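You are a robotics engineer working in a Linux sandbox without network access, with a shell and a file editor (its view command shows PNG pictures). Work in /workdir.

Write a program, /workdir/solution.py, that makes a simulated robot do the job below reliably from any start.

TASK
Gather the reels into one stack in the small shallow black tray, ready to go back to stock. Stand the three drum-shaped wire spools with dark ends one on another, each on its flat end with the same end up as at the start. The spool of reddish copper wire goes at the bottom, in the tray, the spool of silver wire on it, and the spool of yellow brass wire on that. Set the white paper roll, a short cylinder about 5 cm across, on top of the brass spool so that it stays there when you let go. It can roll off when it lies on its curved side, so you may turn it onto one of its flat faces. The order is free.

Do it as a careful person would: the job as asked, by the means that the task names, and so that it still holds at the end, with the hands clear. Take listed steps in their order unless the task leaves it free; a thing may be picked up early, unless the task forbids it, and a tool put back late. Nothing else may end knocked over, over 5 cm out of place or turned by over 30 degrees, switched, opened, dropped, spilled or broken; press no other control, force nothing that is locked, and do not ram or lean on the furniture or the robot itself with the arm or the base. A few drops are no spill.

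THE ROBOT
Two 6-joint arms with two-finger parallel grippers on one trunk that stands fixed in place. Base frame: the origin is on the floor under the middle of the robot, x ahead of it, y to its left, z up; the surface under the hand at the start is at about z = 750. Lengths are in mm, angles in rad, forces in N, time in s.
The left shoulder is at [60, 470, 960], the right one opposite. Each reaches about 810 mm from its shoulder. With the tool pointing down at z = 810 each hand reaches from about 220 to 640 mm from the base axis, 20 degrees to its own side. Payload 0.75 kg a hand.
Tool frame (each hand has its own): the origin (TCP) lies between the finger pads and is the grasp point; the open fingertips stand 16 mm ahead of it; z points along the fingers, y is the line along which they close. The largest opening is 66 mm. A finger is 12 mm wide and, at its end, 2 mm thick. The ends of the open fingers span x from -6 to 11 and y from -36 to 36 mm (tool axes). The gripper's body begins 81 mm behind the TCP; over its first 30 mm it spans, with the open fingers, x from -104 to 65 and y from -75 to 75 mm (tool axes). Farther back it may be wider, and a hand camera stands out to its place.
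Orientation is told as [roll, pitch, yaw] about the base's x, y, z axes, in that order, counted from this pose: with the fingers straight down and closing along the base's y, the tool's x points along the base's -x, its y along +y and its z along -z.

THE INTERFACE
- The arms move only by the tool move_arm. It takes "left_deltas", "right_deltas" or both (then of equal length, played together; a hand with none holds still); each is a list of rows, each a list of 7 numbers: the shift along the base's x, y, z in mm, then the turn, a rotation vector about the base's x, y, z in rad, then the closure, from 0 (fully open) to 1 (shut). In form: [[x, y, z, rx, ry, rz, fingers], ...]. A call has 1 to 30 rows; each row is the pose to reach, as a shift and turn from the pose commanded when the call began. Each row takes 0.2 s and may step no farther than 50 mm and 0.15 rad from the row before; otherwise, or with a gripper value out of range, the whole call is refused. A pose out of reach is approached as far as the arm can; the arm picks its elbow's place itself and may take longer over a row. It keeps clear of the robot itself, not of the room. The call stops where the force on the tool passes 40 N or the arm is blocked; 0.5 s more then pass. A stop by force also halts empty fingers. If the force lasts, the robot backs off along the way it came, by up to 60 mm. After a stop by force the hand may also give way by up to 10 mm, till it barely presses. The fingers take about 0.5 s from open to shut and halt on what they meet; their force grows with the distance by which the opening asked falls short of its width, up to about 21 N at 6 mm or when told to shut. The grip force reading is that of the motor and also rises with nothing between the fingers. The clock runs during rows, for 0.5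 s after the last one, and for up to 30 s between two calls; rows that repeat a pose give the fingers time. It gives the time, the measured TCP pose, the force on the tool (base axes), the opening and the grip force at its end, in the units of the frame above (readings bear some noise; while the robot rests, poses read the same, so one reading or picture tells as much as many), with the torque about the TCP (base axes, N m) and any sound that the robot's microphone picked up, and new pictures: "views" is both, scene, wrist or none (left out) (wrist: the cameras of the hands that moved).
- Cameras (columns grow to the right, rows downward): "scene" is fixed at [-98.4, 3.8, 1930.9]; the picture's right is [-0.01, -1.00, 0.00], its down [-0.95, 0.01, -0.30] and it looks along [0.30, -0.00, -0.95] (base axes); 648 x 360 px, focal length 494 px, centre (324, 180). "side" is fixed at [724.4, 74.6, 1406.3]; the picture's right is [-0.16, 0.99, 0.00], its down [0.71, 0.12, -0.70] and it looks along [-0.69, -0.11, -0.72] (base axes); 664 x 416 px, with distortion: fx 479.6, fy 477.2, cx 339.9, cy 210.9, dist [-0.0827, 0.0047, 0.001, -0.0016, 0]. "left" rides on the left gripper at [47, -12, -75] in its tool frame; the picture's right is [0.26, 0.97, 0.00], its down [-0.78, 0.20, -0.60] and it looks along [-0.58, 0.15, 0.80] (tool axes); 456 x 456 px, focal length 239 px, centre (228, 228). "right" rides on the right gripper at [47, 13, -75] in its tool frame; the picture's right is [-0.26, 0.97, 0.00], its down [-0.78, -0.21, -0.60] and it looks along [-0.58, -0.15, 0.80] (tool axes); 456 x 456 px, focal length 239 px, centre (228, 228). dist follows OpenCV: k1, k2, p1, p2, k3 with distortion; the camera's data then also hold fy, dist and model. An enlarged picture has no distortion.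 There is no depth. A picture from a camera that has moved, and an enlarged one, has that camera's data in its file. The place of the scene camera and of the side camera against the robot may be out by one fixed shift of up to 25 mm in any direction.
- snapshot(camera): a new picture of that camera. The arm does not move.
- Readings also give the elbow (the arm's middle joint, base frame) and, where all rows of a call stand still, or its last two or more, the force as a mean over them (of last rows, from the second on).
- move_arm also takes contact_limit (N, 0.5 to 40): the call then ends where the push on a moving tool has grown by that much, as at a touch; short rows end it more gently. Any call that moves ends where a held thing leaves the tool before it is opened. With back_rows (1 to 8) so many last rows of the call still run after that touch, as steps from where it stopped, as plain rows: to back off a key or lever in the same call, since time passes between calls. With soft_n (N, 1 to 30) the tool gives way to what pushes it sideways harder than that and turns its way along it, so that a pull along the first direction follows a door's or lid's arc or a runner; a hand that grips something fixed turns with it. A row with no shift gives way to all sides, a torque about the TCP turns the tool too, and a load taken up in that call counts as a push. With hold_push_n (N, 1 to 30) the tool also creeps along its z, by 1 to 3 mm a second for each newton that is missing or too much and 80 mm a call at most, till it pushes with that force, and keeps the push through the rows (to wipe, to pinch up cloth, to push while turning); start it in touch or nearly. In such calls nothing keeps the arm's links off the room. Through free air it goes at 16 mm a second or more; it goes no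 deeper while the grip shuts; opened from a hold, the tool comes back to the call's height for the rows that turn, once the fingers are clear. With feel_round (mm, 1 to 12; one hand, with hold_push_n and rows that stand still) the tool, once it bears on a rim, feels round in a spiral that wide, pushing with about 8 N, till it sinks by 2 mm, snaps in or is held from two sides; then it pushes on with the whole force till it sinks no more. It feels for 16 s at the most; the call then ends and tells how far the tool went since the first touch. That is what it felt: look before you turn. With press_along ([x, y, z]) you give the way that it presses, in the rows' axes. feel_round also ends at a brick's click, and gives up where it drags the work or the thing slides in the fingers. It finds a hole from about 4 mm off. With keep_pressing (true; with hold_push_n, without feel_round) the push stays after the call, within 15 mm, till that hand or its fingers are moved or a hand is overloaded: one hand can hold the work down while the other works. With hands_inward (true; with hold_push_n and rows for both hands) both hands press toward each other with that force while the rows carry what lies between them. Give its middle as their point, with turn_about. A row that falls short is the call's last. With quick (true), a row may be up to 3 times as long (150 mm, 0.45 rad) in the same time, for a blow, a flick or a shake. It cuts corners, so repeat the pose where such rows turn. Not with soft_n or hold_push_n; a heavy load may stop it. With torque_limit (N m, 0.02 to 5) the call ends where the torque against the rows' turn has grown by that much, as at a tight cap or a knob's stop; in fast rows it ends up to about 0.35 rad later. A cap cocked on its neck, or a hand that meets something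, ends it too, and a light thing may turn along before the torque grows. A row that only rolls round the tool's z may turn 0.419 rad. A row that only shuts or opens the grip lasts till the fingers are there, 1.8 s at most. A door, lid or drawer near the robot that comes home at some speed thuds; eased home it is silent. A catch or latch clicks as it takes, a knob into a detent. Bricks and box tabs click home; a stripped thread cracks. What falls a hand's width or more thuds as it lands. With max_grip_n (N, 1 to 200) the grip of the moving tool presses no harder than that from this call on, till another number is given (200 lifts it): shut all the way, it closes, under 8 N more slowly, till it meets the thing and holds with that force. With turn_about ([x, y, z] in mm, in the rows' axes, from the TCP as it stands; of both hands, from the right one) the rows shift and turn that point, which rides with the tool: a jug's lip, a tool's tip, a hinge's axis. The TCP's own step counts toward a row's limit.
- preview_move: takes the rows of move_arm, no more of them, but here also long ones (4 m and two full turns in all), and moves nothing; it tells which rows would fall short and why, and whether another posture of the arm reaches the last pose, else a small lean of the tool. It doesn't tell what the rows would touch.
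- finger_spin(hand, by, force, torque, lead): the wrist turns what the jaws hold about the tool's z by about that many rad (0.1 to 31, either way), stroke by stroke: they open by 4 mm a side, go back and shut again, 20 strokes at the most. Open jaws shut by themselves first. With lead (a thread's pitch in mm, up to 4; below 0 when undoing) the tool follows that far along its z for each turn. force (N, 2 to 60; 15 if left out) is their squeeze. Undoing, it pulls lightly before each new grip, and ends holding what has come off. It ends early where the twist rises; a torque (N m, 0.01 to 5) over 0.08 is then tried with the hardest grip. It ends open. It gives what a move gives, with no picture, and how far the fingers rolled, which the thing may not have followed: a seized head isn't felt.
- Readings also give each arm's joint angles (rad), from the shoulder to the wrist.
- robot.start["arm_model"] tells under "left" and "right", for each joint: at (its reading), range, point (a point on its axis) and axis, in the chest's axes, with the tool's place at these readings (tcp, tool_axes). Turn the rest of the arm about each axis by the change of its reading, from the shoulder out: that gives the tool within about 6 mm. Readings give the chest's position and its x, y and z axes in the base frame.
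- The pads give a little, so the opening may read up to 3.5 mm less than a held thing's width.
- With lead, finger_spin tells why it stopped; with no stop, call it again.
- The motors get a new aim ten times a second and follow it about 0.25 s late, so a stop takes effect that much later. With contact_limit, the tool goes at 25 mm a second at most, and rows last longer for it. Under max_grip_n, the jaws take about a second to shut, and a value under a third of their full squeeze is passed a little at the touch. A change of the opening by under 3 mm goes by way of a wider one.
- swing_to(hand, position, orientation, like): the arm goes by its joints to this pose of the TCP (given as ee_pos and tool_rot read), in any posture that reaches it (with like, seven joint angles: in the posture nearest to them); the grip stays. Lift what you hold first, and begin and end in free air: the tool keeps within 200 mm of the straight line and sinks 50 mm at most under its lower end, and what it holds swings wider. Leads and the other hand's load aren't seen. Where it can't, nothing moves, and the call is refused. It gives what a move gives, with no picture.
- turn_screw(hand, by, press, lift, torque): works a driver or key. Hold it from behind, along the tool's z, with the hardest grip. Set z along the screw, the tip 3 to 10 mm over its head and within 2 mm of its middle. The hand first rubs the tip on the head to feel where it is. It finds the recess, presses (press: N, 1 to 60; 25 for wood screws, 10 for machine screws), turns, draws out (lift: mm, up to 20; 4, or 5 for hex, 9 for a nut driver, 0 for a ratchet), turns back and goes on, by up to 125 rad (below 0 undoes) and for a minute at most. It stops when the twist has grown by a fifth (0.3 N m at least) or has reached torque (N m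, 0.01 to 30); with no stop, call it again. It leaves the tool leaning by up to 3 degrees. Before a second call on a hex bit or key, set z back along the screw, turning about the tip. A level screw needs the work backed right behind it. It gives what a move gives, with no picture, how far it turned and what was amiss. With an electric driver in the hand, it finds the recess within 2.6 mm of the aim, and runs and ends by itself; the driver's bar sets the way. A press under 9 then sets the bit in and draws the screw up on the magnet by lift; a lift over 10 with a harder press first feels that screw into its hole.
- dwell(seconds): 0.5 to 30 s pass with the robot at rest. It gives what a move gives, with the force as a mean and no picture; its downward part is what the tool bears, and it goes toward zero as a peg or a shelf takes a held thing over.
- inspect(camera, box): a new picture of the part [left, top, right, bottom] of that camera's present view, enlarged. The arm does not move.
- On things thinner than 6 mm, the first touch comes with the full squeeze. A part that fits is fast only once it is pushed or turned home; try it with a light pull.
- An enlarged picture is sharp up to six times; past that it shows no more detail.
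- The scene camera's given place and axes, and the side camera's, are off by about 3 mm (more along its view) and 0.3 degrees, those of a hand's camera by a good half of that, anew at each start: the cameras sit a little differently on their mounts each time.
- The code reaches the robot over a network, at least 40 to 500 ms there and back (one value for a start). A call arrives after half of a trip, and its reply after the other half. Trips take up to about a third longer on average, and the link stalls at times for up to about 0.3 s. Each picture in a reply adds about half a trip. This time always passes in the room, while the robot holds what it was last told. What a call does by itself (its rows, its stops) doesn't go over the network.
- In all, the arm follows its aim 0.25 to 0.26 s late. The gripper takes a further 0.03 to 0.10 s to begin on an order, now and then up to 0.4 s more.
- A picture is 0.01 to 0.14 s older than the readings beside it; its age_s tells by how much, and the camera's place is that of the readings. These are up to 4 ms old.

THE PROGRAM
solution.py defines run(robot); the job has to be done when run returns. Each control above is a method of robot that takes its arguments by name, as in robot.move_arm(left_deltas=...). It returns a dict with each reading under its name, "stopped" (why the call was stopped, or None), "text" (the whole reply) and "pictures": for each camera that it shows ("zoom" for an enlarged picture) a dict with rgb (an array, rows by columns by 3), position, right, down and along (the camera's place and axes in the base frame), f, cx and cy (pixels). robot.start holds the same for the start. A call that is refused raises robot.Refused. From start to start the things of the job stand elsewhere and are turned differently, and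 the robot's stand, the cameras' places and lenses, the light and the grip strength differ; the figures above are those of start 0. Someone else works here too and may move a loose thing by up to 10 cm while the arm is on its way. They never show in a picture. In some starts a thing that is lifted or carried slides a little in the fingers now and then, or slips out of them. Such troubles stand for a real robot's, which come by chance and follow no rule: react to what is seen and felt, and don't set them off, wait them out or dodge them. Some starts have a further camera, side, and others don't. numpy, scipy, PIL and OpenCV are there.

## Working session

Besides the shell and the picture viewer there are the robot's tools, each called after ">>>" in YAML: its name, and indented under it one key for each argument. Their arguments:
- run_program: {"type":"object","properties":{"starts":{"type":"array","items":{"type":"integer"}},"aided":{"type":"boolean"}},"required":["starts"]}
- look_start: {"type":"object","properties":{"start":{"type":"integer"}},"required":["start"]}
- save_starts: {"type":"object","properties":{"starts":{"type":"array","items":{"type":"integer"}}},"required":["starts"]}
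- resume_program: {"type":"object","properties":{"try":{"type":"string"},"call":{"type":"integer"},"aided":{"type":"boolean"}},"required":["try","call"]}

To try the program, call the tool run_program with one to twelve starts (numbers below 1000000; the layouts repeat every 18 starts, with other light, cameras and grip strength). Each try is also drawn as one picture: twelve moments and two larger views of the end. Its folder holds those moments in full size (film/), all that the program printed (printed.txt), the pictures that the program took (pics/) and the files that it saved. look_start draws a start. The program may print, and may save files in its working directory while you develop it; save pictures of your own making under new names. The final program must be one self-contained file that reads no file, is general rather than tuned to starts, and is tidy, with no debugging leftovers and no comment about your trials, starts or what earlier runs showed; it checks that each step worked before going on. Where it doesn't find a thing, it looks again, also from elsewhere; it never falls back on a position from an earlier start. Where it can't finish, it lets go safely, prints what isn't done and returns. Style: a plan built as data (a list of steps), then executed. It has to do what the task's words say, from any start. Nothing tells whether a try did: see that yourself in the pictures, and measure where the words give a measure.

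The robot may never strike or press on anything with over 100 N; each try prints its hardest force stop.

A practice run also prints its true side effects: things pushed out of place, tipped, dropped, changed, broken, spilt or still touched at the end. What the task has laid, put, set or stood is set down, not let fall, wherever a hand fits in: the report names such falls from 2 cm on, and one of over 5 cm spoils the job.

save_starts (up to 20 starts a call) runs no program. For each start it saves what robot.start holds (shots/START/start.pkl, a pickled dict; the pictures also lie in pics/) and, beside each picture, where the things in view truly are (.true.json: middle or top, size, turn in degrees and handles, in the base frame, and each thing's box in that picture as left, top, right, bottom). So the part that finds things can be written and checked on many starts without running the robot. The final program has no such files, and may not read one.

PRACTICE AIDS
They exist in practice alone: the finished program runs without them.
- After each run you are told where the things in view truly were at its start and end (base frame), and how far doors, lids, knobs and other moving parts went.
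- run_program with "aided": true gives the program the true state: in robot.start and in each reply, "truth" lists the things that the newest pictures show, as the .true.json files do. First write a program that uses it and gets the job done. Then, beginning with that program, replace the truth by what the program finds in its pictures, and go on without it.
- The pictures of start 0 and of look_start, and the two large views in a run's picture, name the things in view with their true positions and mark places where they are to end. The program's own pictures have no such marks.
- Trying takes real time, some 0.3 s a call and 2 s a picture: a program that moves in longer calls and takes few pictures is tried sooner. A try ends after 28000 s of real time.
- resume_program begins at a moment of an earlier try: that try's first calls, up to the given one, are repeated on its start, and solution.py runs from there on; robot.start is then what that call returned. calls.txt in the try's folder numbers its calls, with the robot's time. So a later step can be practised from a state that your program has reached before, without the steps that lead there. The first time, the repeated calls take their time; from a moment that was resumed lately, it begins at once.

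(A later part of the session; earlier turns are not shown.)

```bash
cd /workdir && wc -l src/*.py && cat src/10_geometry.py src/20_vision.py
```

```text
  235 src/10_geometry.py
  276 src/20_vision.py
  260 src/30_arm.py
  130 src/40_bench.py
  267 src/50_plan.py
  466 src/60_job.py
 1634 total
import itertools
import math
from collections import Counter
from dataclasses import dataclass, replace

import cv2
import numpy as np
from scipy import ndimage
from scipy.spatial.transform import Rotation

# Lengths are in mm, angles in rad, forces in N.
TABLE_Z = 750.0
SPOOL_R, SPOOL_H, FLANGE_H, WIRE_R, HUB_R = 29.85, 26.0, 3.0, 25.0, 7.9
ROLL_R, ROLL_L = 25.0, 40.0
TRAY_L, TRAY_W, TRAY_H, TRAY_FLOOR = 150.0, 80.0, 16.0, 4.0
TRAY_CORNER, TRAY_RIM, TRAY_FILLET = 30.0, 1.2, 8.0
UP = np.array([0.0, 0.0, 1.0])


# ---------------------------------------------------------------- geometry

def unit(v):
    return v / np.linalg.norm(v, axis=-1, keepdims=True)


def turn(vector):
    return Rotation.from_rotvec(vector).as_matrix()


def turn_vector(matrix):
    return Rotation.from_matrix(matrix).as_rotvec()


def turn_onto(a, b):
    """The smallest turn that takes the direction a to the direction b."""
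    axis = np.cross(a, b)
    size = np.linalg.norm(axis)
    return turn(axis * math.atan2(size, a @ b) / size) if size > 1e-9 else np.eye(3)


def angle_between(a, b):
    return math.atan2(np.linalg.norm(np.cross(a, b)), a @ b)


def wrap(angle, period=2 * math.pi):
    return (angle + period / 2) % period - period / 2


def ramp(value, good, bad):
    """A cost that is 0 up to good and 1 at bad."""
    return max(0.0, (value - good) / (bad - good)) ** 2


def heading(yaw):
    return np.array([math.cos(yaw), math.sin(yaw), 0.0])


def yaw_of(v):
    return math.atan2(v[1], v[0])


class Pose:
    """A frame: its origin p and its axes, the columns of R."""

    def __init__(self, p=(0, 0, 0), R=np.eye(3)):
        self.p, self.R = np.array(p, float), np.array(R, float)

    def __mul__(self, other):
        return Pose(self.p + self.R @ other.p, self.R @ other.R)

    def inverse(self):
        return Pose(-self.R.T @ self.p, self.R.T)

    def apply(self, points):
        return points @ self.R.T + self.p

    def shifted(self, shift):
        return Pose(self.p + shift, self.R)

    def nudged(self, step):
        """Shifted by step[:3] and turned about its own origin by step[3:]."""
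        return Pose(self.p + step[:3], turn(step[3:]) @ self.R)

    def step_to(self, other):
        return np.r_[other.p - self.p, turn_vector(other.R @ self.R.T)]


FINGERS_DOWN = np.diag([-1.0, 1.0, -1.0])


def tool_axes(yaw, tilt):
    """Tool axes with a level closing line; the fingers lean from straight down toward yaw by tilt."""
    return turn(UP * yaw) @ turn([0.0, -tilt, 0.0]) @ FINGERS_DOWN


# ------------------------------------------------------------------ shapes
# A shape gives, for an eye in its own frame, points on its visible edges, their tangents and their weights.

def ring(radius, z, count, weight):
    a = np.arange(count) * 2 * math.pi / count
    c, s, o = np.cos(a), np.sin(a), np.zeros(count)
    return np.c_[radius * c, radius * s, o + z], np.c_[-s, c, o], o + weight


def joined(parts):
    return tuple(np.concatenate(column) for column in zip(*parts))


def behind_cylinder(points, eye, radius, bottom, top):
    """Which points a cylinder round the z axis hides from the eye."""
    ray = eye - points
    a = (ray[:, :2] ** 2).sum(1) + 1e-9
    b = (ray[:, :2] * points[:, :2]).sum(1)
    root = np.sqrt(np.maximum(b * b - a * ((points[:, :2] ** 2).sum(1) - (radius - 0.1) ** 2), 0))
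    rise = np.where(np.abs(ray[:, 2]) < 1e-6, 1e-6, ray[:, 2])
    t0, t1 = (bottom + 0.1 - points[:, 2]) / rise, (top - 0.1 - points[:, 2]) / rise
    enter = np.maximum.reduce([(-b - root) / a, np.minimum(t0, t1), np.zeros(len(a))])
    leave = np.minimum.reduce([(-b + root) / a, np.maximum(t0, t1), np.ones(len(a))])
    return leave > enter


class Shape:
    cylinders = ()
    seat = 0.0          # how high over its origin another thing stands on it
    darker = 0.0        # how surely its full-weight edges are darker inside than outside, on the bench
    pale = False

    def hides(self, points, eye):
        hidden = np.zeros(len(points), bool)
        for cylinder in self.cylinders:
            hidden |= behind_cylinder(points, eye, *cylinder)
        return hidden

    def edges(self, eye):
        points, tangents, weights = self.all_edges(eye)
        seen = ~self.hides(points, eye)
        return points[seen], tangents[seen], weights[seen]

    def hull(self, spare=0.0):
        return np.vstack([ring(self.radius + spare, side * (self.height / 2 + spare), 24, 0)[0] for side in (-1, 1)])

    def rests(self, point):
        """The ways in which it can rest on a level surface at the point."""
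        lying = [Pose(point + self.radius * UP, turn(yaw * UP) @ turn([0, math.pi / 2, 0]))
                 for yaw in np.arange(12) * math.pi / 12]
        return [[Pose(point + self.height / 2 * UP)], lying]

    def leans(self, point):
        """The ways in which it can lean on a low edge there."""
        return [Pose(point + (self.radius * math.sin(lean) + self.height / 2 * math.cos(lean)) * UP,
                     turn(lean * heading(yaw))) for lean in (0.25, 0.5) for yaw in np.arange(8) * math.pi / 4]

    def footprint(self, pose):
        """Upright posts that cover it, as rows of x, y, radius and top."""
        axis = pose.R[:, 2]
        lean = np.linalg.norm(axis[:2])
        radius = math.hypot(self.radius, lean * self.height / 4)
        top = pose.p[2] + lean * self.radius + abs(axis[2]) * self.height / 2
        return [(*(pose.p + side * axis * self.height / 4)[:2], radius, top) for side in (-1, 1)]


class Spool(Shape):
    """Its origin is in its middle and z points through the top end, which shows a hub."""
    radius, height, darker = SPOOL_R, SPOOL_H, 0.3
    top = seat = SPOOL_H / 2
    cylinders = ((SPOOL_R, top - FLANGE_H, top), (WIRE_R, -top, top), (SPOOL_R, -top, FLANGE_H - top))

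    def all_edges(self, eye):
        parts = [ring(HUB_R, self.top, 24, 0.5)]
        for z, face in ((self.top, 1), (self.top - FLANGE_H, -1), (FLANGE_H - self.top, 1), (-self.top, -1)):
            points, tangents, weights = ring(SPOOL_R, z, 72, 1.0)
            crease = (face * (eye[2] - z) > 0) & (((eye - points) * points)[:, :2].sum(1) > 0)
            parts.append((points, tangents, np.where(crease, 0.4, weights)))
        return joined(parts)


class Roll(Shape):
    """Its origin is in its middle and z is its axis."""
    radius, height, pale = ROLL_R, ROLL_L, True
    cylinders = ((ROLL_R, -ROLL_L / 2, ROLL_L / 2),)

    def all_edges(self, eye):
        parts = [ring(ROLL_R, side * ROLL_L / 2, 80, 1.0) for side in (-1, 1)]
        z = np.linspace(-0.46, 0.46, 22) * ROLL_L
        spread = math.acos(min(1.0, ROLL_R / max(np.linalg.norm(eye[:2]), 1e-6)))
        for side in (-1, 1):
            line = ROLL_R * heading(yaw_of(eye) + side * spread) + np.outer(z, UP)
            parts.append((line, np.tile(UP, (len(z), 1)), np.ones(len(z))))
        return joined(parts)


class Tray(Shape):
    """Its origin is in the middle of its underside and x runs along it."""
    radius, height, seat, darker = TRAY_L / 2, TRAY_H, TRAY_FLOOR, 0.9

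    def __init__(self):
        corner = np.array([TRAY_L / 2 - TRAY_CORNER, TRAY_W / 2 - TRAY_CORNER, 0.0])
        core, outward = [], []
        for k, signs in enumerate([(1, 1, 0), (-1, 1, 0), (-1, -1, 0), (1, -1, 0)]):
            here, following = corner * signs, corner * (-signs[1], signs[0], 0)
            for a in np.linspace(0, math.pi / 2, 12):
                core.append(here)
                outward.append(heading(k * math.pi / 2 + a))
            for t in np.linspace(0, 1, int(np.linalg.norm(following - here) / 4))[1:-1]:
                core.append(here + t * (following - here))
                outward.append(outward[-1])
        self.outward = np.array(outward)
        self.outline = np.array(core) + TRAY_CORNER * self.outward

    def all_edges(self, eye):
        ray = eye - self.outline - TRAY_H / 2 * UP
        out = (ray * self.outward).sum(1)
        grazed = unit(ray[:, 2:] * self.outward - out[:, None] * UP)
        rim = self.outline - TRAY_RIM * self.outward + (TRAY_H - TRAY_RIM) * UP
        fillet = self.outline + TRAY_FILLET * (UP - self.outward + grazed)
        tangents, near, wall = np.cross(UP, self.outward), out > 0, out > 0.3 * ray[:, 2]
        outline = np.where(near[:, None], fillet, rim + TRAY_RIM * grazed)
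        return joined([(outline, tangents, np.where(wall, 0.4, 1.0)),
                       ((rim - TRAY_RIM * grazed)[wall], tangents[wall], np.full(wall.sum(), 0.3))])

    def hull(self, spare=0.0):
        outline = (self.outline + spare * self.outward)[::3]
        return np.vstack([outline - spare * UP, outline + (TRAY_H + spare) * UP])

    def rests(self, point):
        return [[Pose(point, turn(yaw * UP)) for yaw in np.arange(24) * math.pi / 24]]

    def leans(self, point):
        return []

    def footprint(self, pose):
        return [(x, y, 2.0, z + TRAY_H) for x, y, z in pose.apply((self.outline - self.outward)[::2])]


SPOOL, ROLL, TRAY = Spool(), Roll(), Tray()


# ------------------------------------------------------------------ vision

# The shares of red, green and blue in each wire, under light that leaves the bench white.
WIRES = {"copper spool": (0.51, 0.31, 0.18), "silver spool": (0.32, 0.335, 0.345), "brass spool": (0.405, 0.365, 0.23)}


def camera_of(picture):
    axes = np.array([picture["right"], picture["down"], picture["along"]]).T
    return Pose(picture["position"], Rotation.from_matrix(axes).as_matrix())


class View:
    """A picture and its camera. mask marks the pixels that may show the thing sought."""

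    def __init__(self, picture, camera=None):
        self.camera = camera or camera_of(picture)
        self.focal = picture["f"]
        self.centre = np.array([picture["cx"], picture["cy"]]) - 0.5
        self.rgb = np.asarray(picture["rgb"], np.float32)
        self.mask = np.zeros(self.rgb.shape[:2], np.uint8)
        self.mask[3:-3, 3:-3] = 1
        r, g, b = np.moveaxis(self.rgb, 2, 0)
        self.grey = cv2.GaussianBlur((r + g + b) / 3, (0, 0), 0.7)
        self.yellow = cv2.GaussianBlur((r + g) / 2 - b, (0, 0), 1.2)
        self.bright = np.percentile(self.grey[::4, ::4], 85)
        self._directions = {}

    def project(self, points):
        local = (points - self.camera.p) @ self.camera.R
        return self.centre + self.focal * local[..., :2] / np.maximum(local[..., 2:], 1.0)

    def shows(self, pixels):
        return self.sample(self.mask, pixels, 0) > 0

    @staticmethod
    def sample(image, pixels, order=1):
        return ndimage.map_coordinates(image, [pixels[..., 1], pixels[..., 0]], order=order, mode="nearest")

    def box(self, points):
        """The part of the picture, shaped like the whole, that shows as much of the points as it can."""
        size, pixels = np.array(self.mask.shape[::-1], float), self.project(points)
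        low, high = np.clip(pixels.min(0), 0, size), np.clip(pixels.max(0), 0, size)
        span = size * np.clip(((high - low) / size).max(), 0.2, 1.0)
        corner = np.clip((low + high - span) / 2, 0, size - span)
        return [int(value) for value in np.r_[corner, corner + span]]

    def cover(self, points, margin):
        """Mask out a convex body, given by its corners, and an angle of margin round it."""
        hull = cv2.convexHull(np.clip(self.project(points), -2e4, 2e4).round().astype(np.int32))
        cv2.fillConvexPoly(self.mask, hull, 0)
        cv2.polylines(self.mask, [hull], True, 0, 2 * round(margin * self.focal) + 1)

    def outline(self, shape, pose, others=()):
        """The shape's edge points that this view shows: own coordinates, pixels, pixel normals, weights."""
        points, tangents, weights = shape.edges(pose.inverse().apply(self.camera.p))
        placed = pose.apply(points)
        pixels = self.project(placed)
        along = unit(self.project(pose.apply(points + 0.1 * tangents)) - pixels + 1e-9)
        seen = self.shows(pixels)
        for other, other_pose in others:
            into = other_pose.inverse()
            seen &= ~other.hides(into.apply(placed), into.apply(self.camera.p))
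        normals = np.c_[-along[:, 1], along[:, 0]]
        normals *= np.where(((pixels - self.project(pose.p)) * normals).sum(1) < 0, -1, 1)[:, None]
        return points[seen], pixels[seen], normals[seen], weights[seen]

    def edges_across(self, pixels, normals, reach, darker, count=4):
        """The strongest edges along each outward normal: their offsets, and strengths from 0 to 1."""
        offsets = np.arange(-reach - 1, reach + 1.01, 0.5)
        sideways = np.c_[normals[:, 1], -normals[:, 0]]
        grid = (pixels[:, None, None] + offsets[:, None, None] * normals[:, None, None]
                + np.array([-1.5, 0.0, 1.5])[:, None] * sideways[:, None, None])
        grey = self.sample(self.grey, grid).mean(2)
        rise = np.gradient(grey, 0.5, axis=1)
        slope = np.hypot(rise, 2 * np.gradient(self.sample(self.yellow, grid).mean(2), 0.5, axis=1))
        strength = slope ** 2 / (slope ** 2 + 3.0 ** 2)
        onto_bench = (rise > 0) * np.clip(np.roll(grey, -2, axis=1) / (0.5 * self.bright), 0, 1) ** 2
        strength *= 1 - darker[:, None] * (1 - onto_bench)
        slope = slope * (grey + 20) ** 1.2
        before, here, after = slope[:, :-2], slope[:, 1:-1], slope[:, 2:]
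        peak = (here > before) & (here >= after) & self.shows(grid[:, 1:-1, 1])
        place = offsets[1:-1] + 0.25 * (after - before) / np.maximum(2 * here - before - after, 1e-6)
        strength = strength[:, 1:-1] * peak
        best = np.argsort(-strength, axis=1)[:, :count]
        return np.take_along_axis(place, best, 1), np.take_along_axis(strength, best, 1)

    def directions(self, blur):
        """For each pixel a complex number: its edge's strength, at twice the angle of the edge's normal."""
        if blur not in self._directions:
            xx = yy = xy = 0
            for image in (self.grey, 2 * self.yellow):
                gy, gx = np.gradient(image)
                xx, yy, xy = xx + gx * gx, yy + gy * gy, xy + gx * gy
            sharp = np.dstack([xx - yy, 2 * xy]) * (self.mask / (xx + yy + 4.0 ** 2))[..., None]
            blurred = cv2.GaussianBlur(sharp, (0, 0), blur) @ np.array([1, 1j], np.complex64)
            self._directions[blur] = blurred / (np.abs(blurred) + 0.4 / blur)
        return self._directions[blur]

    def paleness(self, points):
        """How like white paper the picture is at the points, from 0 to 1."""
        pixels = self.project(points)
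        grey, yellow = self.sample(self.grey, pixels) + 1, self.sample(self.yellow, pixels)
        return np.clip((grey / self.bright - 0.45) / 0.3, 0, 1) * np.clip((0.45 - np.abs(yellow) / grey) / 0.15, 0, 1)


@dataclass
class Fit:
    pose: Pose
    expected: Pose
    support: float = 0.0            # share of the visible outline that lies on edges of the picture
    seen: float = 0.0               # share of the outline that is in view
    information: np.ndarray = 0.0   # what the picture tells of the pose
    score: float = -9.0

    def __lt__(self, other):
        return self.score < other.score


def spread(shift, tilt, spin, height=None):
    """The information matrix of a pose that is known to these standard deviations."""
    return np.diag(1.0 / np.array([shift, shift, height or shift, tilt, tilt, spin]) ** 2)


def settle_shape(view, shape, pose, expected, prior, others, reach):
    """Move the shape from pose till its outline lies on the nearest edges, held near expected by prior."""
    for reach_now, widths, caution in ((reach, reach * np.array([1, 0.7, 0.5, 0.3, 0.2]), 3), (3, (1.2, 1, 0.8), 0)):
        points, pixels, normals, weights = view.outline(shape, pose, others)
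        if len(points) < 12:
            return Fit(pose, expected)
        offsets, strengths = view.edges_across(pixels, normals, reach_now, shape.darker * (weights == 1))
        alone = (strengths[:, 0] / (strengths.sum(1) + 1e-6)) ** caution    # lone edges can't be mistaken

        def across(candidate):
            return ((view.project(candidate.apply(points)) - pixels) * normals).sum(1)

        slopes = np.array([across(pose.nudged(step)) / step.sum()
                           for step in np.diag([0.1, 0.1, 0.1, 0.002, 0.002, 0.002])]).T
        for width in widths:
            misses = offsets - across(pose)[:, None]
            pulls = strengths / (1 + (misses / width) ** 2 / 2) ** 2
            rows = np.arange(len(points)), pulls.argmax(1)
            trust = pulls[rows] * weights * alone / max(width, 1.5) ** 2
            information = (slopes.T * trust) @ slopes
            pull = slopes.T @ (trust * misses[rows]) + prior @ pose.step_to(expected)
            pose = pose.nudged(np.linalg.solve(information + prior, pull))
    agreement = (strengths * np.exp(-0.5 * ((offsets - across(pose)[:, None]) / 0.9) ** 2)).max(1)
    support = float(agreement @ weights / weights.sum())
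    seen = min(1.0, weights.sum() / shape.edges(pose.inverse().apply(view.camera.p))[2].sum())
    off = pose.step_to(expected)
    return Fit(pose, expected, support, seen, information, support * min(1.0, 0.6 + seen) - 0.006 * off @ prior @ off)


def fit_shape(view, shape, starts, prior, expected=None, others=(), hops=8):
    """The best fit from any of starts, held near expected or else its start. Hops take it off neighbouring edges."""
    fits = sorted((settle_shape(view, shape, start, expected or start, prior, others, 8.0) for start in starts),
                  reverse=True)
    best, chance = fits[0], np.random.default_rng(0)
    for fit in (fits * 5)[:5]:
        for _ in range(hops):
            hop = np.linalg.cholesky(np.linalg.inv(fit.information / 40 + prior)) @ chance.standard_normal(6)
            fit = max(fit, settle_shape(view, shape, fit.pose.nudged(hop), fit.expected, prior, others, 6.0))
        best = max(best, fit)
        if best.support > 0.74:
            break
    return best


def fit_held(view, shape, expected, side, others):
    """The fit of a thing that is gripped along side: as it sat before, unless it has plainly slid or swung."""
    axes = turn_onto(UP, side)
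    both = np.kron(np.eye(2), axes)
    still = fit_shape(view, shape, [expected], both @ spread(1.0, 0.01, 0.015) @ both.T, expected, others, hops=0)
    if still.support > 0.85:
        return still
    poses = [expected.nudged(np.r_[0, 0, 0, swing * side]) for swing in np.linspace(-0.7, 0.7, 15)]
    starts = [expected] + starts_near(view, shape, poses, 14, axes)
    slid = fit_shape(view, shape, starts, both @ spread(8, 0.03, 0.3, 1.5) @ both.T, expected, others)
    return slid if slid.score > still.score + 0.06 else still


def starts_near(view, shape, poses, reach, axes=np.eye(3)):
    """For each of poses, its likeliest shifts of up to reach."""
    count = math.ceil(4 / len(poses))
    return [start for pose in poses
            for start in search_shape(view, shape, [pose], (reach, reach), count, axes) or [pose]]


def search_shape(view, shape, poses, reach, count, axes=np.eye(3)):
    """The likeliest places of the shape within reach of any of poses, along the first two of axes."""
    distance = np.linalg.norm(poses[0].p - view.camera.p)
    blur = max(1.0, round(2.6 * view.focal / distance) / 2)
    directions, pitch = view.directions(blur), 1.3 * blur * distance / view.focal
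    xs, ys = (np.arange(-half, half + pitch, pitch) for half in reach)
    shifts = np.stack(np.meshgrid(xs, ys, [0.0], indexing="ij"), -1)[:, :, 0] @ axes.T
    tile = max(8, int(0.12 * distance / pitch))
    scores = np.zeros((len(poses), len(xs), len(ys)), np.float32)
    for k, i, j in itertools.product(range(len(poses)), range(0, len(xs), tile), range(0, len(ys), tile)):
        cells = np.s_[i:i + tile, j:j + tile]
        scores[k][cells] = outline_scores(view, directions, shape, poses[k], shifts[cells])
    best = scores.max(0)
    peaks = np.argwhere((best == ndimage.maximum_filter(best, int(14 / pitch) | 1)) & (best > 0.1))
    peaks = sorted(peaks, key=lambda ij: -best[tuple(ij)])[:count]
    return [poses[scores[:, i, j].argmax()].shifted(shifts[i, j]) for i, j in peaks]


def outline_scores(view, directions, shape, pose, shifts):
    """How well the outline matches the edge directions at each of some nearby shifts."""
    centred = pose.shifted(shifts.mean((0, 1)))
    if (centred.p - view.camera.p) @ view.camera.R[:, 2] < 40:
        return 0.0
    points, tangents, weights = (a[::2] for a in shape.edges(centred.inverse().apply(view.camera.p)))
    outline = view.project(centred.apply(points))
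    along = unit(view.project(centred.apply(points + 0.1 * tangents)) - outline + 1e-9)
    pattern = (along[:, 1] - 1j * along[:, 0]) ** 2 * weights
    middles = view.project(pose.p + shifts)
    size = np.linalg.norm(centred.p - view.camera.p) / np.linalg.norm(pose.p + shifts - view.camera.p, axis=2)
    u, v = (np.clip(middles[..., k, None] + 0.5 + size[..., None] * (outline - view.project(centred.p))[:, k],
                    0, view.mask.shape[1 - k] - 1).astype(int) for k in (0, 1))
    shown = view.mask[v, u]
    scores = ((directions[v, u] * shown) @ pattern.conj()).real / np.maximum(shown @ weights, 0.6 * weights.sum())
    if shape.pale:
        scores = scores * view.paleness(pose.apply(shape.hull(-10)[::6]) + shifts[..., None, :]).mean(-1)
    return scores


def wire_colour(view, pose):
    """The name of the wire on a spool, or None if the picture doesn't show it plainly."""
    points = np.vstack([ring(WIRE_R, z, 72, 0)[0] for z in np.linspace(-8, 8, 9)])
    pixels = view.project(pose.apply(points[~SPOOL.hides(points, pose.inverse().apply(view.camera.p))]))
    pixels = pixels[view.shows(pixels)]
    if len(pixels) < 30:
        return None
    white = view.rgb[view.grey >= 0.9 * view.bright].mean(0)
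    colour = np.array([view.sample(channel, pixels).mean() for channel in np.moveaxis(view.rgb, 2, 0)]) / white
    miss, name = min((np.linalg.norm(colour / colour.sum() - shares), name) for name, shares in WIRES.items())
    return name if miss < 0.055 else None


def top_end(view, pose):
    """The end of a spool that has the hub, 1 or -1 along its z, or None if the picture shows neither end well."""
    eye = pose.inverse().apply(view.camera.p)
    end = np.sign(eye[2])
    pixels = view.project(pose.apply(np.array([ring(HUB_R + out, end * SPOOL.top, 36, 0)[0]
                                               for out in np.linspace(-2, 2, 9)])))
    if abs(eye[2]) < 0.35 * np.linalg.norm(eye) or not view.shows(pixels).all():
        return None
    grey = view.sample(view.grey, pixels)
    return end if np.percentile(np.ptp(grey, axis=0), 75) > 0.25 * (np.median(grey[-1]) + 10) else -end


class Fingertips(Shape):
    """The edges of the two fingers that stand out against the bench, in the tool frame."""
    TIP_FRONT, TIP_BACK = np.array([8.55, 0.75, 17.1]), np.array([-1.5, 0.4, 16.2])
    RIDGE, INNER = np.array([0.151, 0.468, -0.871]), np.array([-0.341, 0.094, -0.935])

    def __init__(self, gap):
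        self.half = np.array([0.0, gap / 2, 0.0])

    def all_edges(self, eye):
        parts = []
        for start, way, length, count in ((self.TIP_FRONT, self.RIDGE, 30, 24), (self.TIP_BACK, self.INNER, 30, 24),
                                          (self.TIP_FRONT, unit(self.TIP_BACK - self.TIP_FRONT), 8.5, 8)):
            line = self.half + start + np.outer(np.linspace(1.5, length, count), way)
            for mirror in ([1, 1, 1], [1, -1, 1]):
                parts.append((line * mirror, np.tile(way * mirror, (count, 1)), np.ones(count)))
        return joined(parts)

    def bodies(self):
        """The corners of each finger."""
        flip = np.array([-1, 1, 1])
        corners = np.array([self.TIP_FRONT, self.TIP_BACK, self.TIP_FRONT + 85 * self.RIDGE,
                            self.TIP_FRONT + 80 * self.INNER * flip, self.TIP_BACK + 85 * self.INNER,
                            self.TIP_BACK + 85 * self.RIDGE * flip]) + self.half
        return corners, corners * [1, -1, 1]
```

```bash
cd /workdir && cat src/30_arm.py src/40_bench.py
```

```text
# -------------------------------------------------------------------- arms

LEVER = np.array([1, 1, 1, 200, 200, 200.0])    # weighs turns against shifts
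FINE_LEVER = np.array([1, 1, 1, 60, 60, 60.0])
WRIST = 200.0                                   # from the wrist's centre to the TCP
PLATE_FRONT, PLATE_TOP = 182.0, 828.0           # the plate that the arms stand on
FRICTION = np.array([2.0, 19.0, 5.2, 1.5, 2.5, 2.0]) / 1000     # how far each sliding joint trails its aim,
SCATTER = np.array([2.0, 4.0, 4.0, 3.5, 4.0, 4.0]) / 1000       # how unevenly it comes to rest,
SAG = np.array([0.0, 5.0, 2.0, 1.0, 0.0, 0.0]) * 1e-5           # and how far it sags for each mm of its lever
SIDEWAYS, DOWNWARD = np.array([1, 0, 0, 1, 1, 1]), np.array([1, 1, 0, 1, 1, 1])     # the joints for fine moves


def damped_solve(jacobian, step, damping, lever=LEVER):
    weighted = jacobian.T * lever ** 2
    return np.linalg.solve(weighted @ jacobian + damping ** 2 * np.eye(6), weighted @ step)


def error_effect(jacobian):
    """How an arm's errors, six joint offsets and a shift, move its tool."""
    return np.c_[jacobian, np.eye(6, 3)]


class Chain:
    """The kinematics of one arm, in the base frame."""

    def __init__(self, start, side):
        model = start["arm_model"][side]
        chest = Pose(start["chest position"], np.array(start["chest axes"]).T)
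        self.used = [i for i, axis in enumerate(model["axis"]) if np.linalg.norm(axis) > 0.5]
        self.at = np.array(model["at"])[self.used]
        self.limits = np.array(model["range"])[self.used]
        self.points = chest.apply(np.array(model["point"])[self.used])
        self.axes = unit(np.array(model["axis"])[self.used] @ chest.R.T)
        self.tool = chest * Pose(model["tcp"], Rotation.from_matrix(np.array(model["tool_axes"]).T).as_matrix())
        self.shoulder = self.points[1]

    def forward(self, q):
        """The tool's pose and the Jacobian."""
        link, axes, points = Pose(), [], []
        for axis, point, spin in zip(self.axes, self.points, turn(self.axes * (q - self.at)[:, None])):
            axes.append(link.R @ axis)
            points.append(link.apply(point))
            link = link * Pose(point - spin @ point, spin)
        tool = link * self.tool
        return tool, np.c_[np.cross(axes, tool.p - np.array(points)), axes].T

    def inverse(self, goal, q, rounds=30):
        """Joint angles near q for the goal, and how far they miss it."""
        for _ in range(rounds):
            tool, jacobian = self.forward(q)
            step = tool.step_to(goal)
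            miss = np.linalg.norm(step * LEVER)
            if miss < 0.02:
                break
            change = damped_solve(jacobian, step, 2.0 + 0.3 * miss)
            q = q + change * min(1.0, 0.4 / np.abs(change).max())
        return q, miss

    def reach(self, pose):
        """From the shoulder to the wrist."""
        return pose.p - WRIST * pose.R[:, 2] - self.shoulder

    def bearing(self, point):
        return yaw_of(point - self.shoulder)

    def twist(self, pose):
        """How far the tool's heading is turned from the way that the arm points."""
        return wrap(yaw_of(pose.R[:, 1]) - math.pi / 2 - self.bearing(pose.p))

    def posture(self, pose):
        """Joint angles for the pose with the wrist bent down, and how far they miss it."""
        q = self.at.copy()
        q[0] += self.axes[0, 2] * wrap(yaw_of(self.reach(pose)) - self.bearing(self.points[4]))
        q[1:] = 0.4, 1.3, 0.0, 1.3, self.twist(pose) * np.sign(self.axes[5] @ -self.tool.R[:, 2])
        q, miss = self.inverse(pose, q)
        if q[4] < 0:
            q[3:] = q[3] + math.pi, -q[4], q[5] + math.pi
        return wrap(q), miss


class Lag:
    """A Kalman filter of how far the tool rests from its aim.

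    The unknowns are the shift and turn of the command that the aim was counted from, then each joint's sag and friction.
    """
    DRIFT = np.diag(np.r_[0.3 / LEVER, np.array([0, 2, 2, 4, 4, 0]) * 1e-6, np.zeros(6)]) ** 2

    def __init__(self):
        self.values = np.r_[np.zeros(6), SAG, FRICTION]
        self.covariance = np.diag(np.r_[30 / LEVER, 0.2 * SAG, 0.12 * FRICTION] ** 2)

    @staticmethod
    def terms(tool, jacobian, way):
        command = np.eye(6)
        command[3:, 3:] = tool.R
        return np.c_[command, jacobian * jacobian[2], jacobian * way]

    def aim(self, tool, jacobian, way):
        return tool.nudged(self.terms(tool, jacobian, way) @ self.values)

    def learn(self, tool, jacobian, aim, way):
        """way tells how each joint slid last; one that didn't slide may rest anywhere within its friction."""
        to_joints = damped_solve(jacobian, np.eye(6), 10.0)
        terms = to_joints @ self.terms(tool, jacobian, way)
        miss = to_joints @ tool.step_to(aim) - terms @ self.values
        noise = np.diag((SCATTER + 2 * FRICTION * (way == 0)) ** 2)
        self.covariance += self.DRIFT
        gain = self.covariance @ terms.T @ np.linalg.inv(terms @ self.covariance @ terms.T + noise)
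        self.values += gain @ miss
        self.covariance -= gain @ terms @ self.covariance

    def restart(self):
        """The robot has taken the measured pose for its command."""
        self.values[:6] = self.covariance[:6] = self.covariance[:, :6] = 0.0


class Arm:
    """Moves one hand, leading each joint by the friction and the weight that hold it back."""

    def __init__(self, robot, side):
        self.robot, self.side = robot, side
        self.chain, self.lag = Chain(robot.start, side), Lag()
        self.errors = np.zeros(9)
        self.closure, self.parked = 0.0, False
        self.held, self.grip = None, Pose()     # what it holds, and where in the tool frame
        self.take(robot.start)
        self.aim, self.q_seen = self.read, self.q
        self.lag.learn(self.read, self.jacobian, self.aim, np.zeros(6))
        self.picture = robot.start["pictures"][side]
        self.mount = self.given_mount = self.read.inverse() * camera_of(self.picture)
        self.mount_support = 0.0

    def take(self, reply):
        side = self.side
        axes = Rotation.from_euler("xyz", reply[side + "_tool_rot"]).as_matrix() @ FINGERS_DOWN
        self.q = np.array(reply[side + "_joint angles"])[self.chain.used]
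        self.gap = reply[side + "_finger_gap"]
        self.take_pose(Pose(reply[side + "_ee_pos"], axes))

    def take_pose(self, read):
        self.read = read
        self.q = self.chain.inverse(read, self.q, 3)[0]
        self.jacobian = self.chain.forward(self.q)[1]

    @property
    def pose(self):
        """The best estimate of where the tool truly is."""
        return self.read.nudged(error_effect(self.jacobian) @ self.errors)

    def rows(self, aims):
        return {self.side + "_deltas": [[*map(float, self.aim.step_to(aim)), self.closure] for aim in aims]}

    def send(self, aims, **options):
        reply = self.robot.move_arm(**self.rows(aims), **options)
        self.take(reply)
        self.aim = aims[-1]
        if reply["stopped"]:
            self.aim = self.read
            self.lag.restart()
        return reply["stopped"]

    def reaches(self, poses):
        return "fall short" not in self.robot.preview_move(**self.rows(poses))["text"]

    def set_fingers(self, closure):
        self.closure = closure
        return self.send([self.aim] * 4)

    def move(self, *goals, pace=30.0):
        """Go straight through the goals, pace mm a row, and tell why it stopped, if it did."""
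        path, q, jacobian = [self.q], self.q, self.jacobian
        for start, goal in zip((self.pose,) + goals, goals):
            step = start.step_to(goal)
            count = max(1, math.ceil(np.linalg.norm(step[:3]) / pace), math.ceil(np.linalg.norm(step[3:]) / 0.1))
            for k in range(1, count + 1):
                for _ in range(2):
                    reading = start.nudged(step * k / count).nudged(-error_effect(jacobian) @ self.errors)
                    q = self.chain.inverse(reading, q, 4)[0]
                    jacobian = self.chain.forward(q)[1]
                path.append(q)
        return self.follow(np.array(path), free=True)

    def creep(self, goal, joints):
        """A short move by only some of the joints; the others stay stuck, and so add nothing to the scatter."""
        for _ in range(2):
            q = self.q
            for _ in range(3):
                read, jacobian = self.chain.forward(q)
                step = read.nudged(error_effect(jacobian) @ self.errors).step_to(goal)
                q = q + damped_solve(jacobian * joints, step, 2.0, FINE_LEVER)
            joints = np.abs(q - self.q) > 0.002
        count = 1 + math.ceil(np.linalg.norm(goal.p - self.pose.p) / 6)
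        return self.follow(np.linspace(self.q, np.where(joints, q, self.q), count + 1), free=False)

    def follow(self, path, free):
        """Lead the joints along a path. free says that nothing is in the way, so that the lag can be learnt."""
        path = np.vstack([path[:1]] + [np.linspace(a, b, 2 + int(np.abs(b - a).max() / 0.17))[1:]
                                       for a, b in zip(path, path[1:])])
        ways = np.clip(np.diff(path, axis=0) / 0.0004, -1, 1)
        aims = [self.lag.aim(*self.chain.forward(q), way) for q, way in zip(path[1:], ways)]
        aims = spaced([self.aim] + aims + aims[-1:] * 2)
        for part in np.array_split(np.arange(len(aims)), math.ceil(len(aims) / 30)):
            stopped = self.send([aims[k] for k in part])
            if stopped:
                return stopped
        if free:
            last_run = np.cumprod(ways[::-1] == np.sign(ways[-1]), axis=0) * np.diff(path, axis=0)[::-1]
            self.lag.learn(self.read, self.jacobian, self.aim, ways[-1] * (np.abs(last_run.sum(0)) > 2 * SCATTER))
        return None

    def masked(self, picture):
        view = View(picture, self.pose * self.mount)
        for finger in Fingertips(self.gap).bodies():
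            view.cover(self.pose.apply(finger), 0.014)
        return view

    def view(self, points=None):
        """A new picture from the hand's camera, enlarged round the points, with the fingers masked out."""
        picture = take_picture(self.robot, self.side, View(self.picture, self.pose * self.mount), points)
        self.take_pose(camera_of(picture) * self.given_mount.inverse())
        return self.masked(picture)

    def calibrate(self):
        """Find the camera's true place on the hand from where it sees the fingertips, unless that is settled."""
        if self.mount_support > 0.85:
            return
        view = View(take_picture(self.robot, self.side), self.given_mount)
        starts = [Pose([x, y, 0]) for x in (-3, 0, 3) for y in (-2, 0, 2)]
        fit = fit_shape(view, Fingertips(self.gap), starts, spread(2.5, 0.003, 0.003), Pose())
        if fit.support > max(self.mount_support, 0.5):
            self.mount, self.mount_support = fit.pose.inverse() * self.given_mount, fit.support


class SceneCamera:
    def __init__(self, robot):
        self.robot, self.whole = robot, View(robot.start["pictures"]["scene"])

    def view(self, points=None):
        """A new picture, enlarged round the points, with the robot's base plate masked out."""
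        view = View(take_picture(self.robot, "scene", self.whole, points))
        view.cover(np.array([(x, y, PLATE_TOP) for x in (0, PLATE_FRONT) for y in (-560, 560)]), 0.0)
        return view


def take_picture(robot, camera, whole=None, points=None):
    if points is None:
        return robot.snapshot(camera=camera)["pictures"][camera]
    return robot.inspect(camera=camera, box=whole.box(points))["pictures"]["zoom"]


def spaced(aims):
    """The aims after the first, with more put in where a step would be too long for one row."""
    rows = []
    for before, after in zip(aims, aims[1:]):
        step = before.step_to(after)
        count = math.ceil(max(np.linalg.norm(step[:3]) / 48, np.linalg.norm(step[3:]) / 0.14, 1))
        rows += [before.nudged(step * k / count) for k in range(1, count + 1)]
    return rows


# ------------------------------------------------------------------- bench

FAR = 1e5
ROBOT_BASE = [(PLATE_FRONT - 10 - FAR, 0.0, FAR, PLATE_TOP - 10)] + [(60.0, y, 100.0, 1000.0) for y in (470.0, -470.0)]
CLUTTER_TOP, JUG_TOP = 850.0, 910.0     # how high the other things at the back of the bench are taken to be
ARM_DOUBT = np.array([0.015, 0.012, 0.015, 0.035, 0.035, 0.07, 5.0, 5.0, 5.0])
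FIT_FLOOR = np.array([0.25, 0.25, 0.4, 0.008, 0.008, 0.008])


@dataclass(eq=False)
class Thing:
    name: str
    shape: Shape
    pose: Pose = None       # None while it isn't known
    last: Pose = None       # where it was before that
    base: "Thing" = None    # what it has been set on
    askew: bool = False     # it stands off the middle of that

    @property
    def seat(self):
        """The middle of the face on which the next thing is to stand."""
        return self.pose.p + self.shape.seat * UP

    def pile(self):
        """It and all that it stands on, from the top down."""
        return [self] + (self.base.pile() if self.base else [])

    def forget(self):
        self.pose, self.last, self.base, self.askew = None, self.pose or self.last, None, False


def hand_points(gap):
    """Points on the outside of the fingers, the gripper's body and its camera, in the tool frame."""
    points = []
    for back in (0, 6, 12, 20, 30, 42, 56, 72, 90):
        for x in (-2 - 0.37 * back, 4, 9 + 0.27 * back):
            for y in (gap / 2 + 0.1 * back, min(gap / 2 + 2 + 0.54 * back, 75)):
                points += [(x, y, 17 - back), (x, -y, 17 - back)]
    points += [(x, y, z) for x in np.linspace(-104, 65, 7) for y in np.linspace(-75, 75, 6) for z in (-81, -111)]
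    points += [(65, y, -60) for y in (-35, 0, 35)]
    return np.array(points + [(x, y, -WRIST) for x in (-60, 60) for y in (-60, 60)])


def gaps(points, posts):
    """How far each point is beside and above each of some upright posts, given as rows of x, y, radius and top."""
    x, y, radius, top = np.array(posts).T
    return np.hypot(points[:, :1] - x, points[:, 1:2] - y) - radius, points[:, 2:] - top


def clearance(points, posts):
    return np.maximum(*gaps(points, posts)).min()


class Bench:
    """A Kalman filter of where the things stand and of how far each arm is from its readings."""

    def __init__(self, arms, things):
        self.arms, self.things = arms, things
        ends = np.cumsum([9] * len(arms) + [6] * len(things))
        self.slots = dict(zip(arms + things, map(slice, np.r_[0, ends], ends)))
        self.covariance = np.diag(np.r_[np.tile(ARM_DOUBT, len(arms)), np.ones(6 * len(things))] ** 2)
        self.places = []    # where things have been seen to rest, so where there is bench
        self.tried = []     # the tool poses at which things were to be taken

    def known(self, without=()):
        names = [thing.name for thing in without]
        return [thing for thing in self.things if thing.pose is not None and thing.name not in names]

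    def put(self, thing, pose, information):
        """Enter a thing anew."""
        slot = self.slots[thing]
        self.covariance[slot] = self.covariance[:, slot] = 0.0
        self.covariance[slot, slot] = np.linalg.inv(information)
        thing.pose = pose
        self.places.append(pose.p[:2])

    def loosen(self, arm):
        """Allow for the play and the bending that the arm's way since its last picture has brought."""
        way = np.linalg.norm(arm.q - arm.q_seen)
        joints = np.arange(6) + self.slots[arm].start
        self.covariance[joints, joints] += min(0.0005 + 0.02 * math.sqrt(way) / 3, 0.007) ** 2
        arm.q_seen = arm.q

    def unsettle(self, thing, by):
        """Allow that the thing, with all that stands on it, has been pushed about so far."""
        firsts = np.array([self.slots[other].start for other in self.known() if thing in other.pile()])
        for axis in (0, 1):
            self.covariance[np.ix_(firsts + axis, firsts + axis)] += by ** 2
        self.covariance[firsts + 5, firsts + 5] += (by / 200) ** 2

    def relation(self, arm, thing):
        """How each unknown moves the thing in the eyes of the arm's camera."""
        lever = np.eye(6)
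        lever[:3, 3:] = np.cross(np.eye(3), thing.pose.p - arm.pose.p).T
        relation = np.zeros((6, len(self.covariance)))
        relation[:, self.slots[arm]] = -lever @ error_effect(arm.jacobian)
        relation[:, self.slots[thing]] = np.eye(6)
        return relation

    def doubt(self, arm, thing):
        relation = self.relation(arm, thing)
        return relation @ self.covariance @ relation.T

    def learn(self, arm, thing, fit):
        relation = self.relation(arm, thing)
        noise = np.linalg.inv(fit.information / 16 + spread(1000, 10, 10)) + np.diag(FIT_FLOOR ** 2)
        off = thing.pose.step_to(fit.pose)
        if off[:2] @ np.linalg.solve((self.doubt(arm, thing) + noise)[:2, :2], off[:2]) > 9:
            self.unsettle(thing, np.linalg.norm(off[:2]))
        gain = self.covariance @ relation.T @ np.linalg.inv(self.doubt(arm, thing) + noise)
        change = gain @ off
        self.covariance -= gain @ relation @ self.covariance
        for other in self.arms:
            other.errors = other.errors + change[self.slots[other]]
        for other in self.known():
            other.pose = other.pose.nudged(change[self.slots[other]])

    def posts(self, without=()):
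        """What a hand has to keep clear of."""
        return ROBOT_BASE + [post for thing in self.known(without) for post in thing.shape.footprint(thing.pose)]

    def clutter(self):
        """The part of the bench that lies beyond the things of the job; it is tallest on the left."""
        begins = max([380.0] + [x for x, _ in self.places]) + 45
        return [(begins + FAR, 0.0, FAR, CLUTTER_TOP), (begins + 490, 480.0, 500.0, JUG_TOP)]

    def occluders(self, thing):
        return [(other.shape, other.pose) for other in self.known([thing]) if other.shape.cylinders]
```

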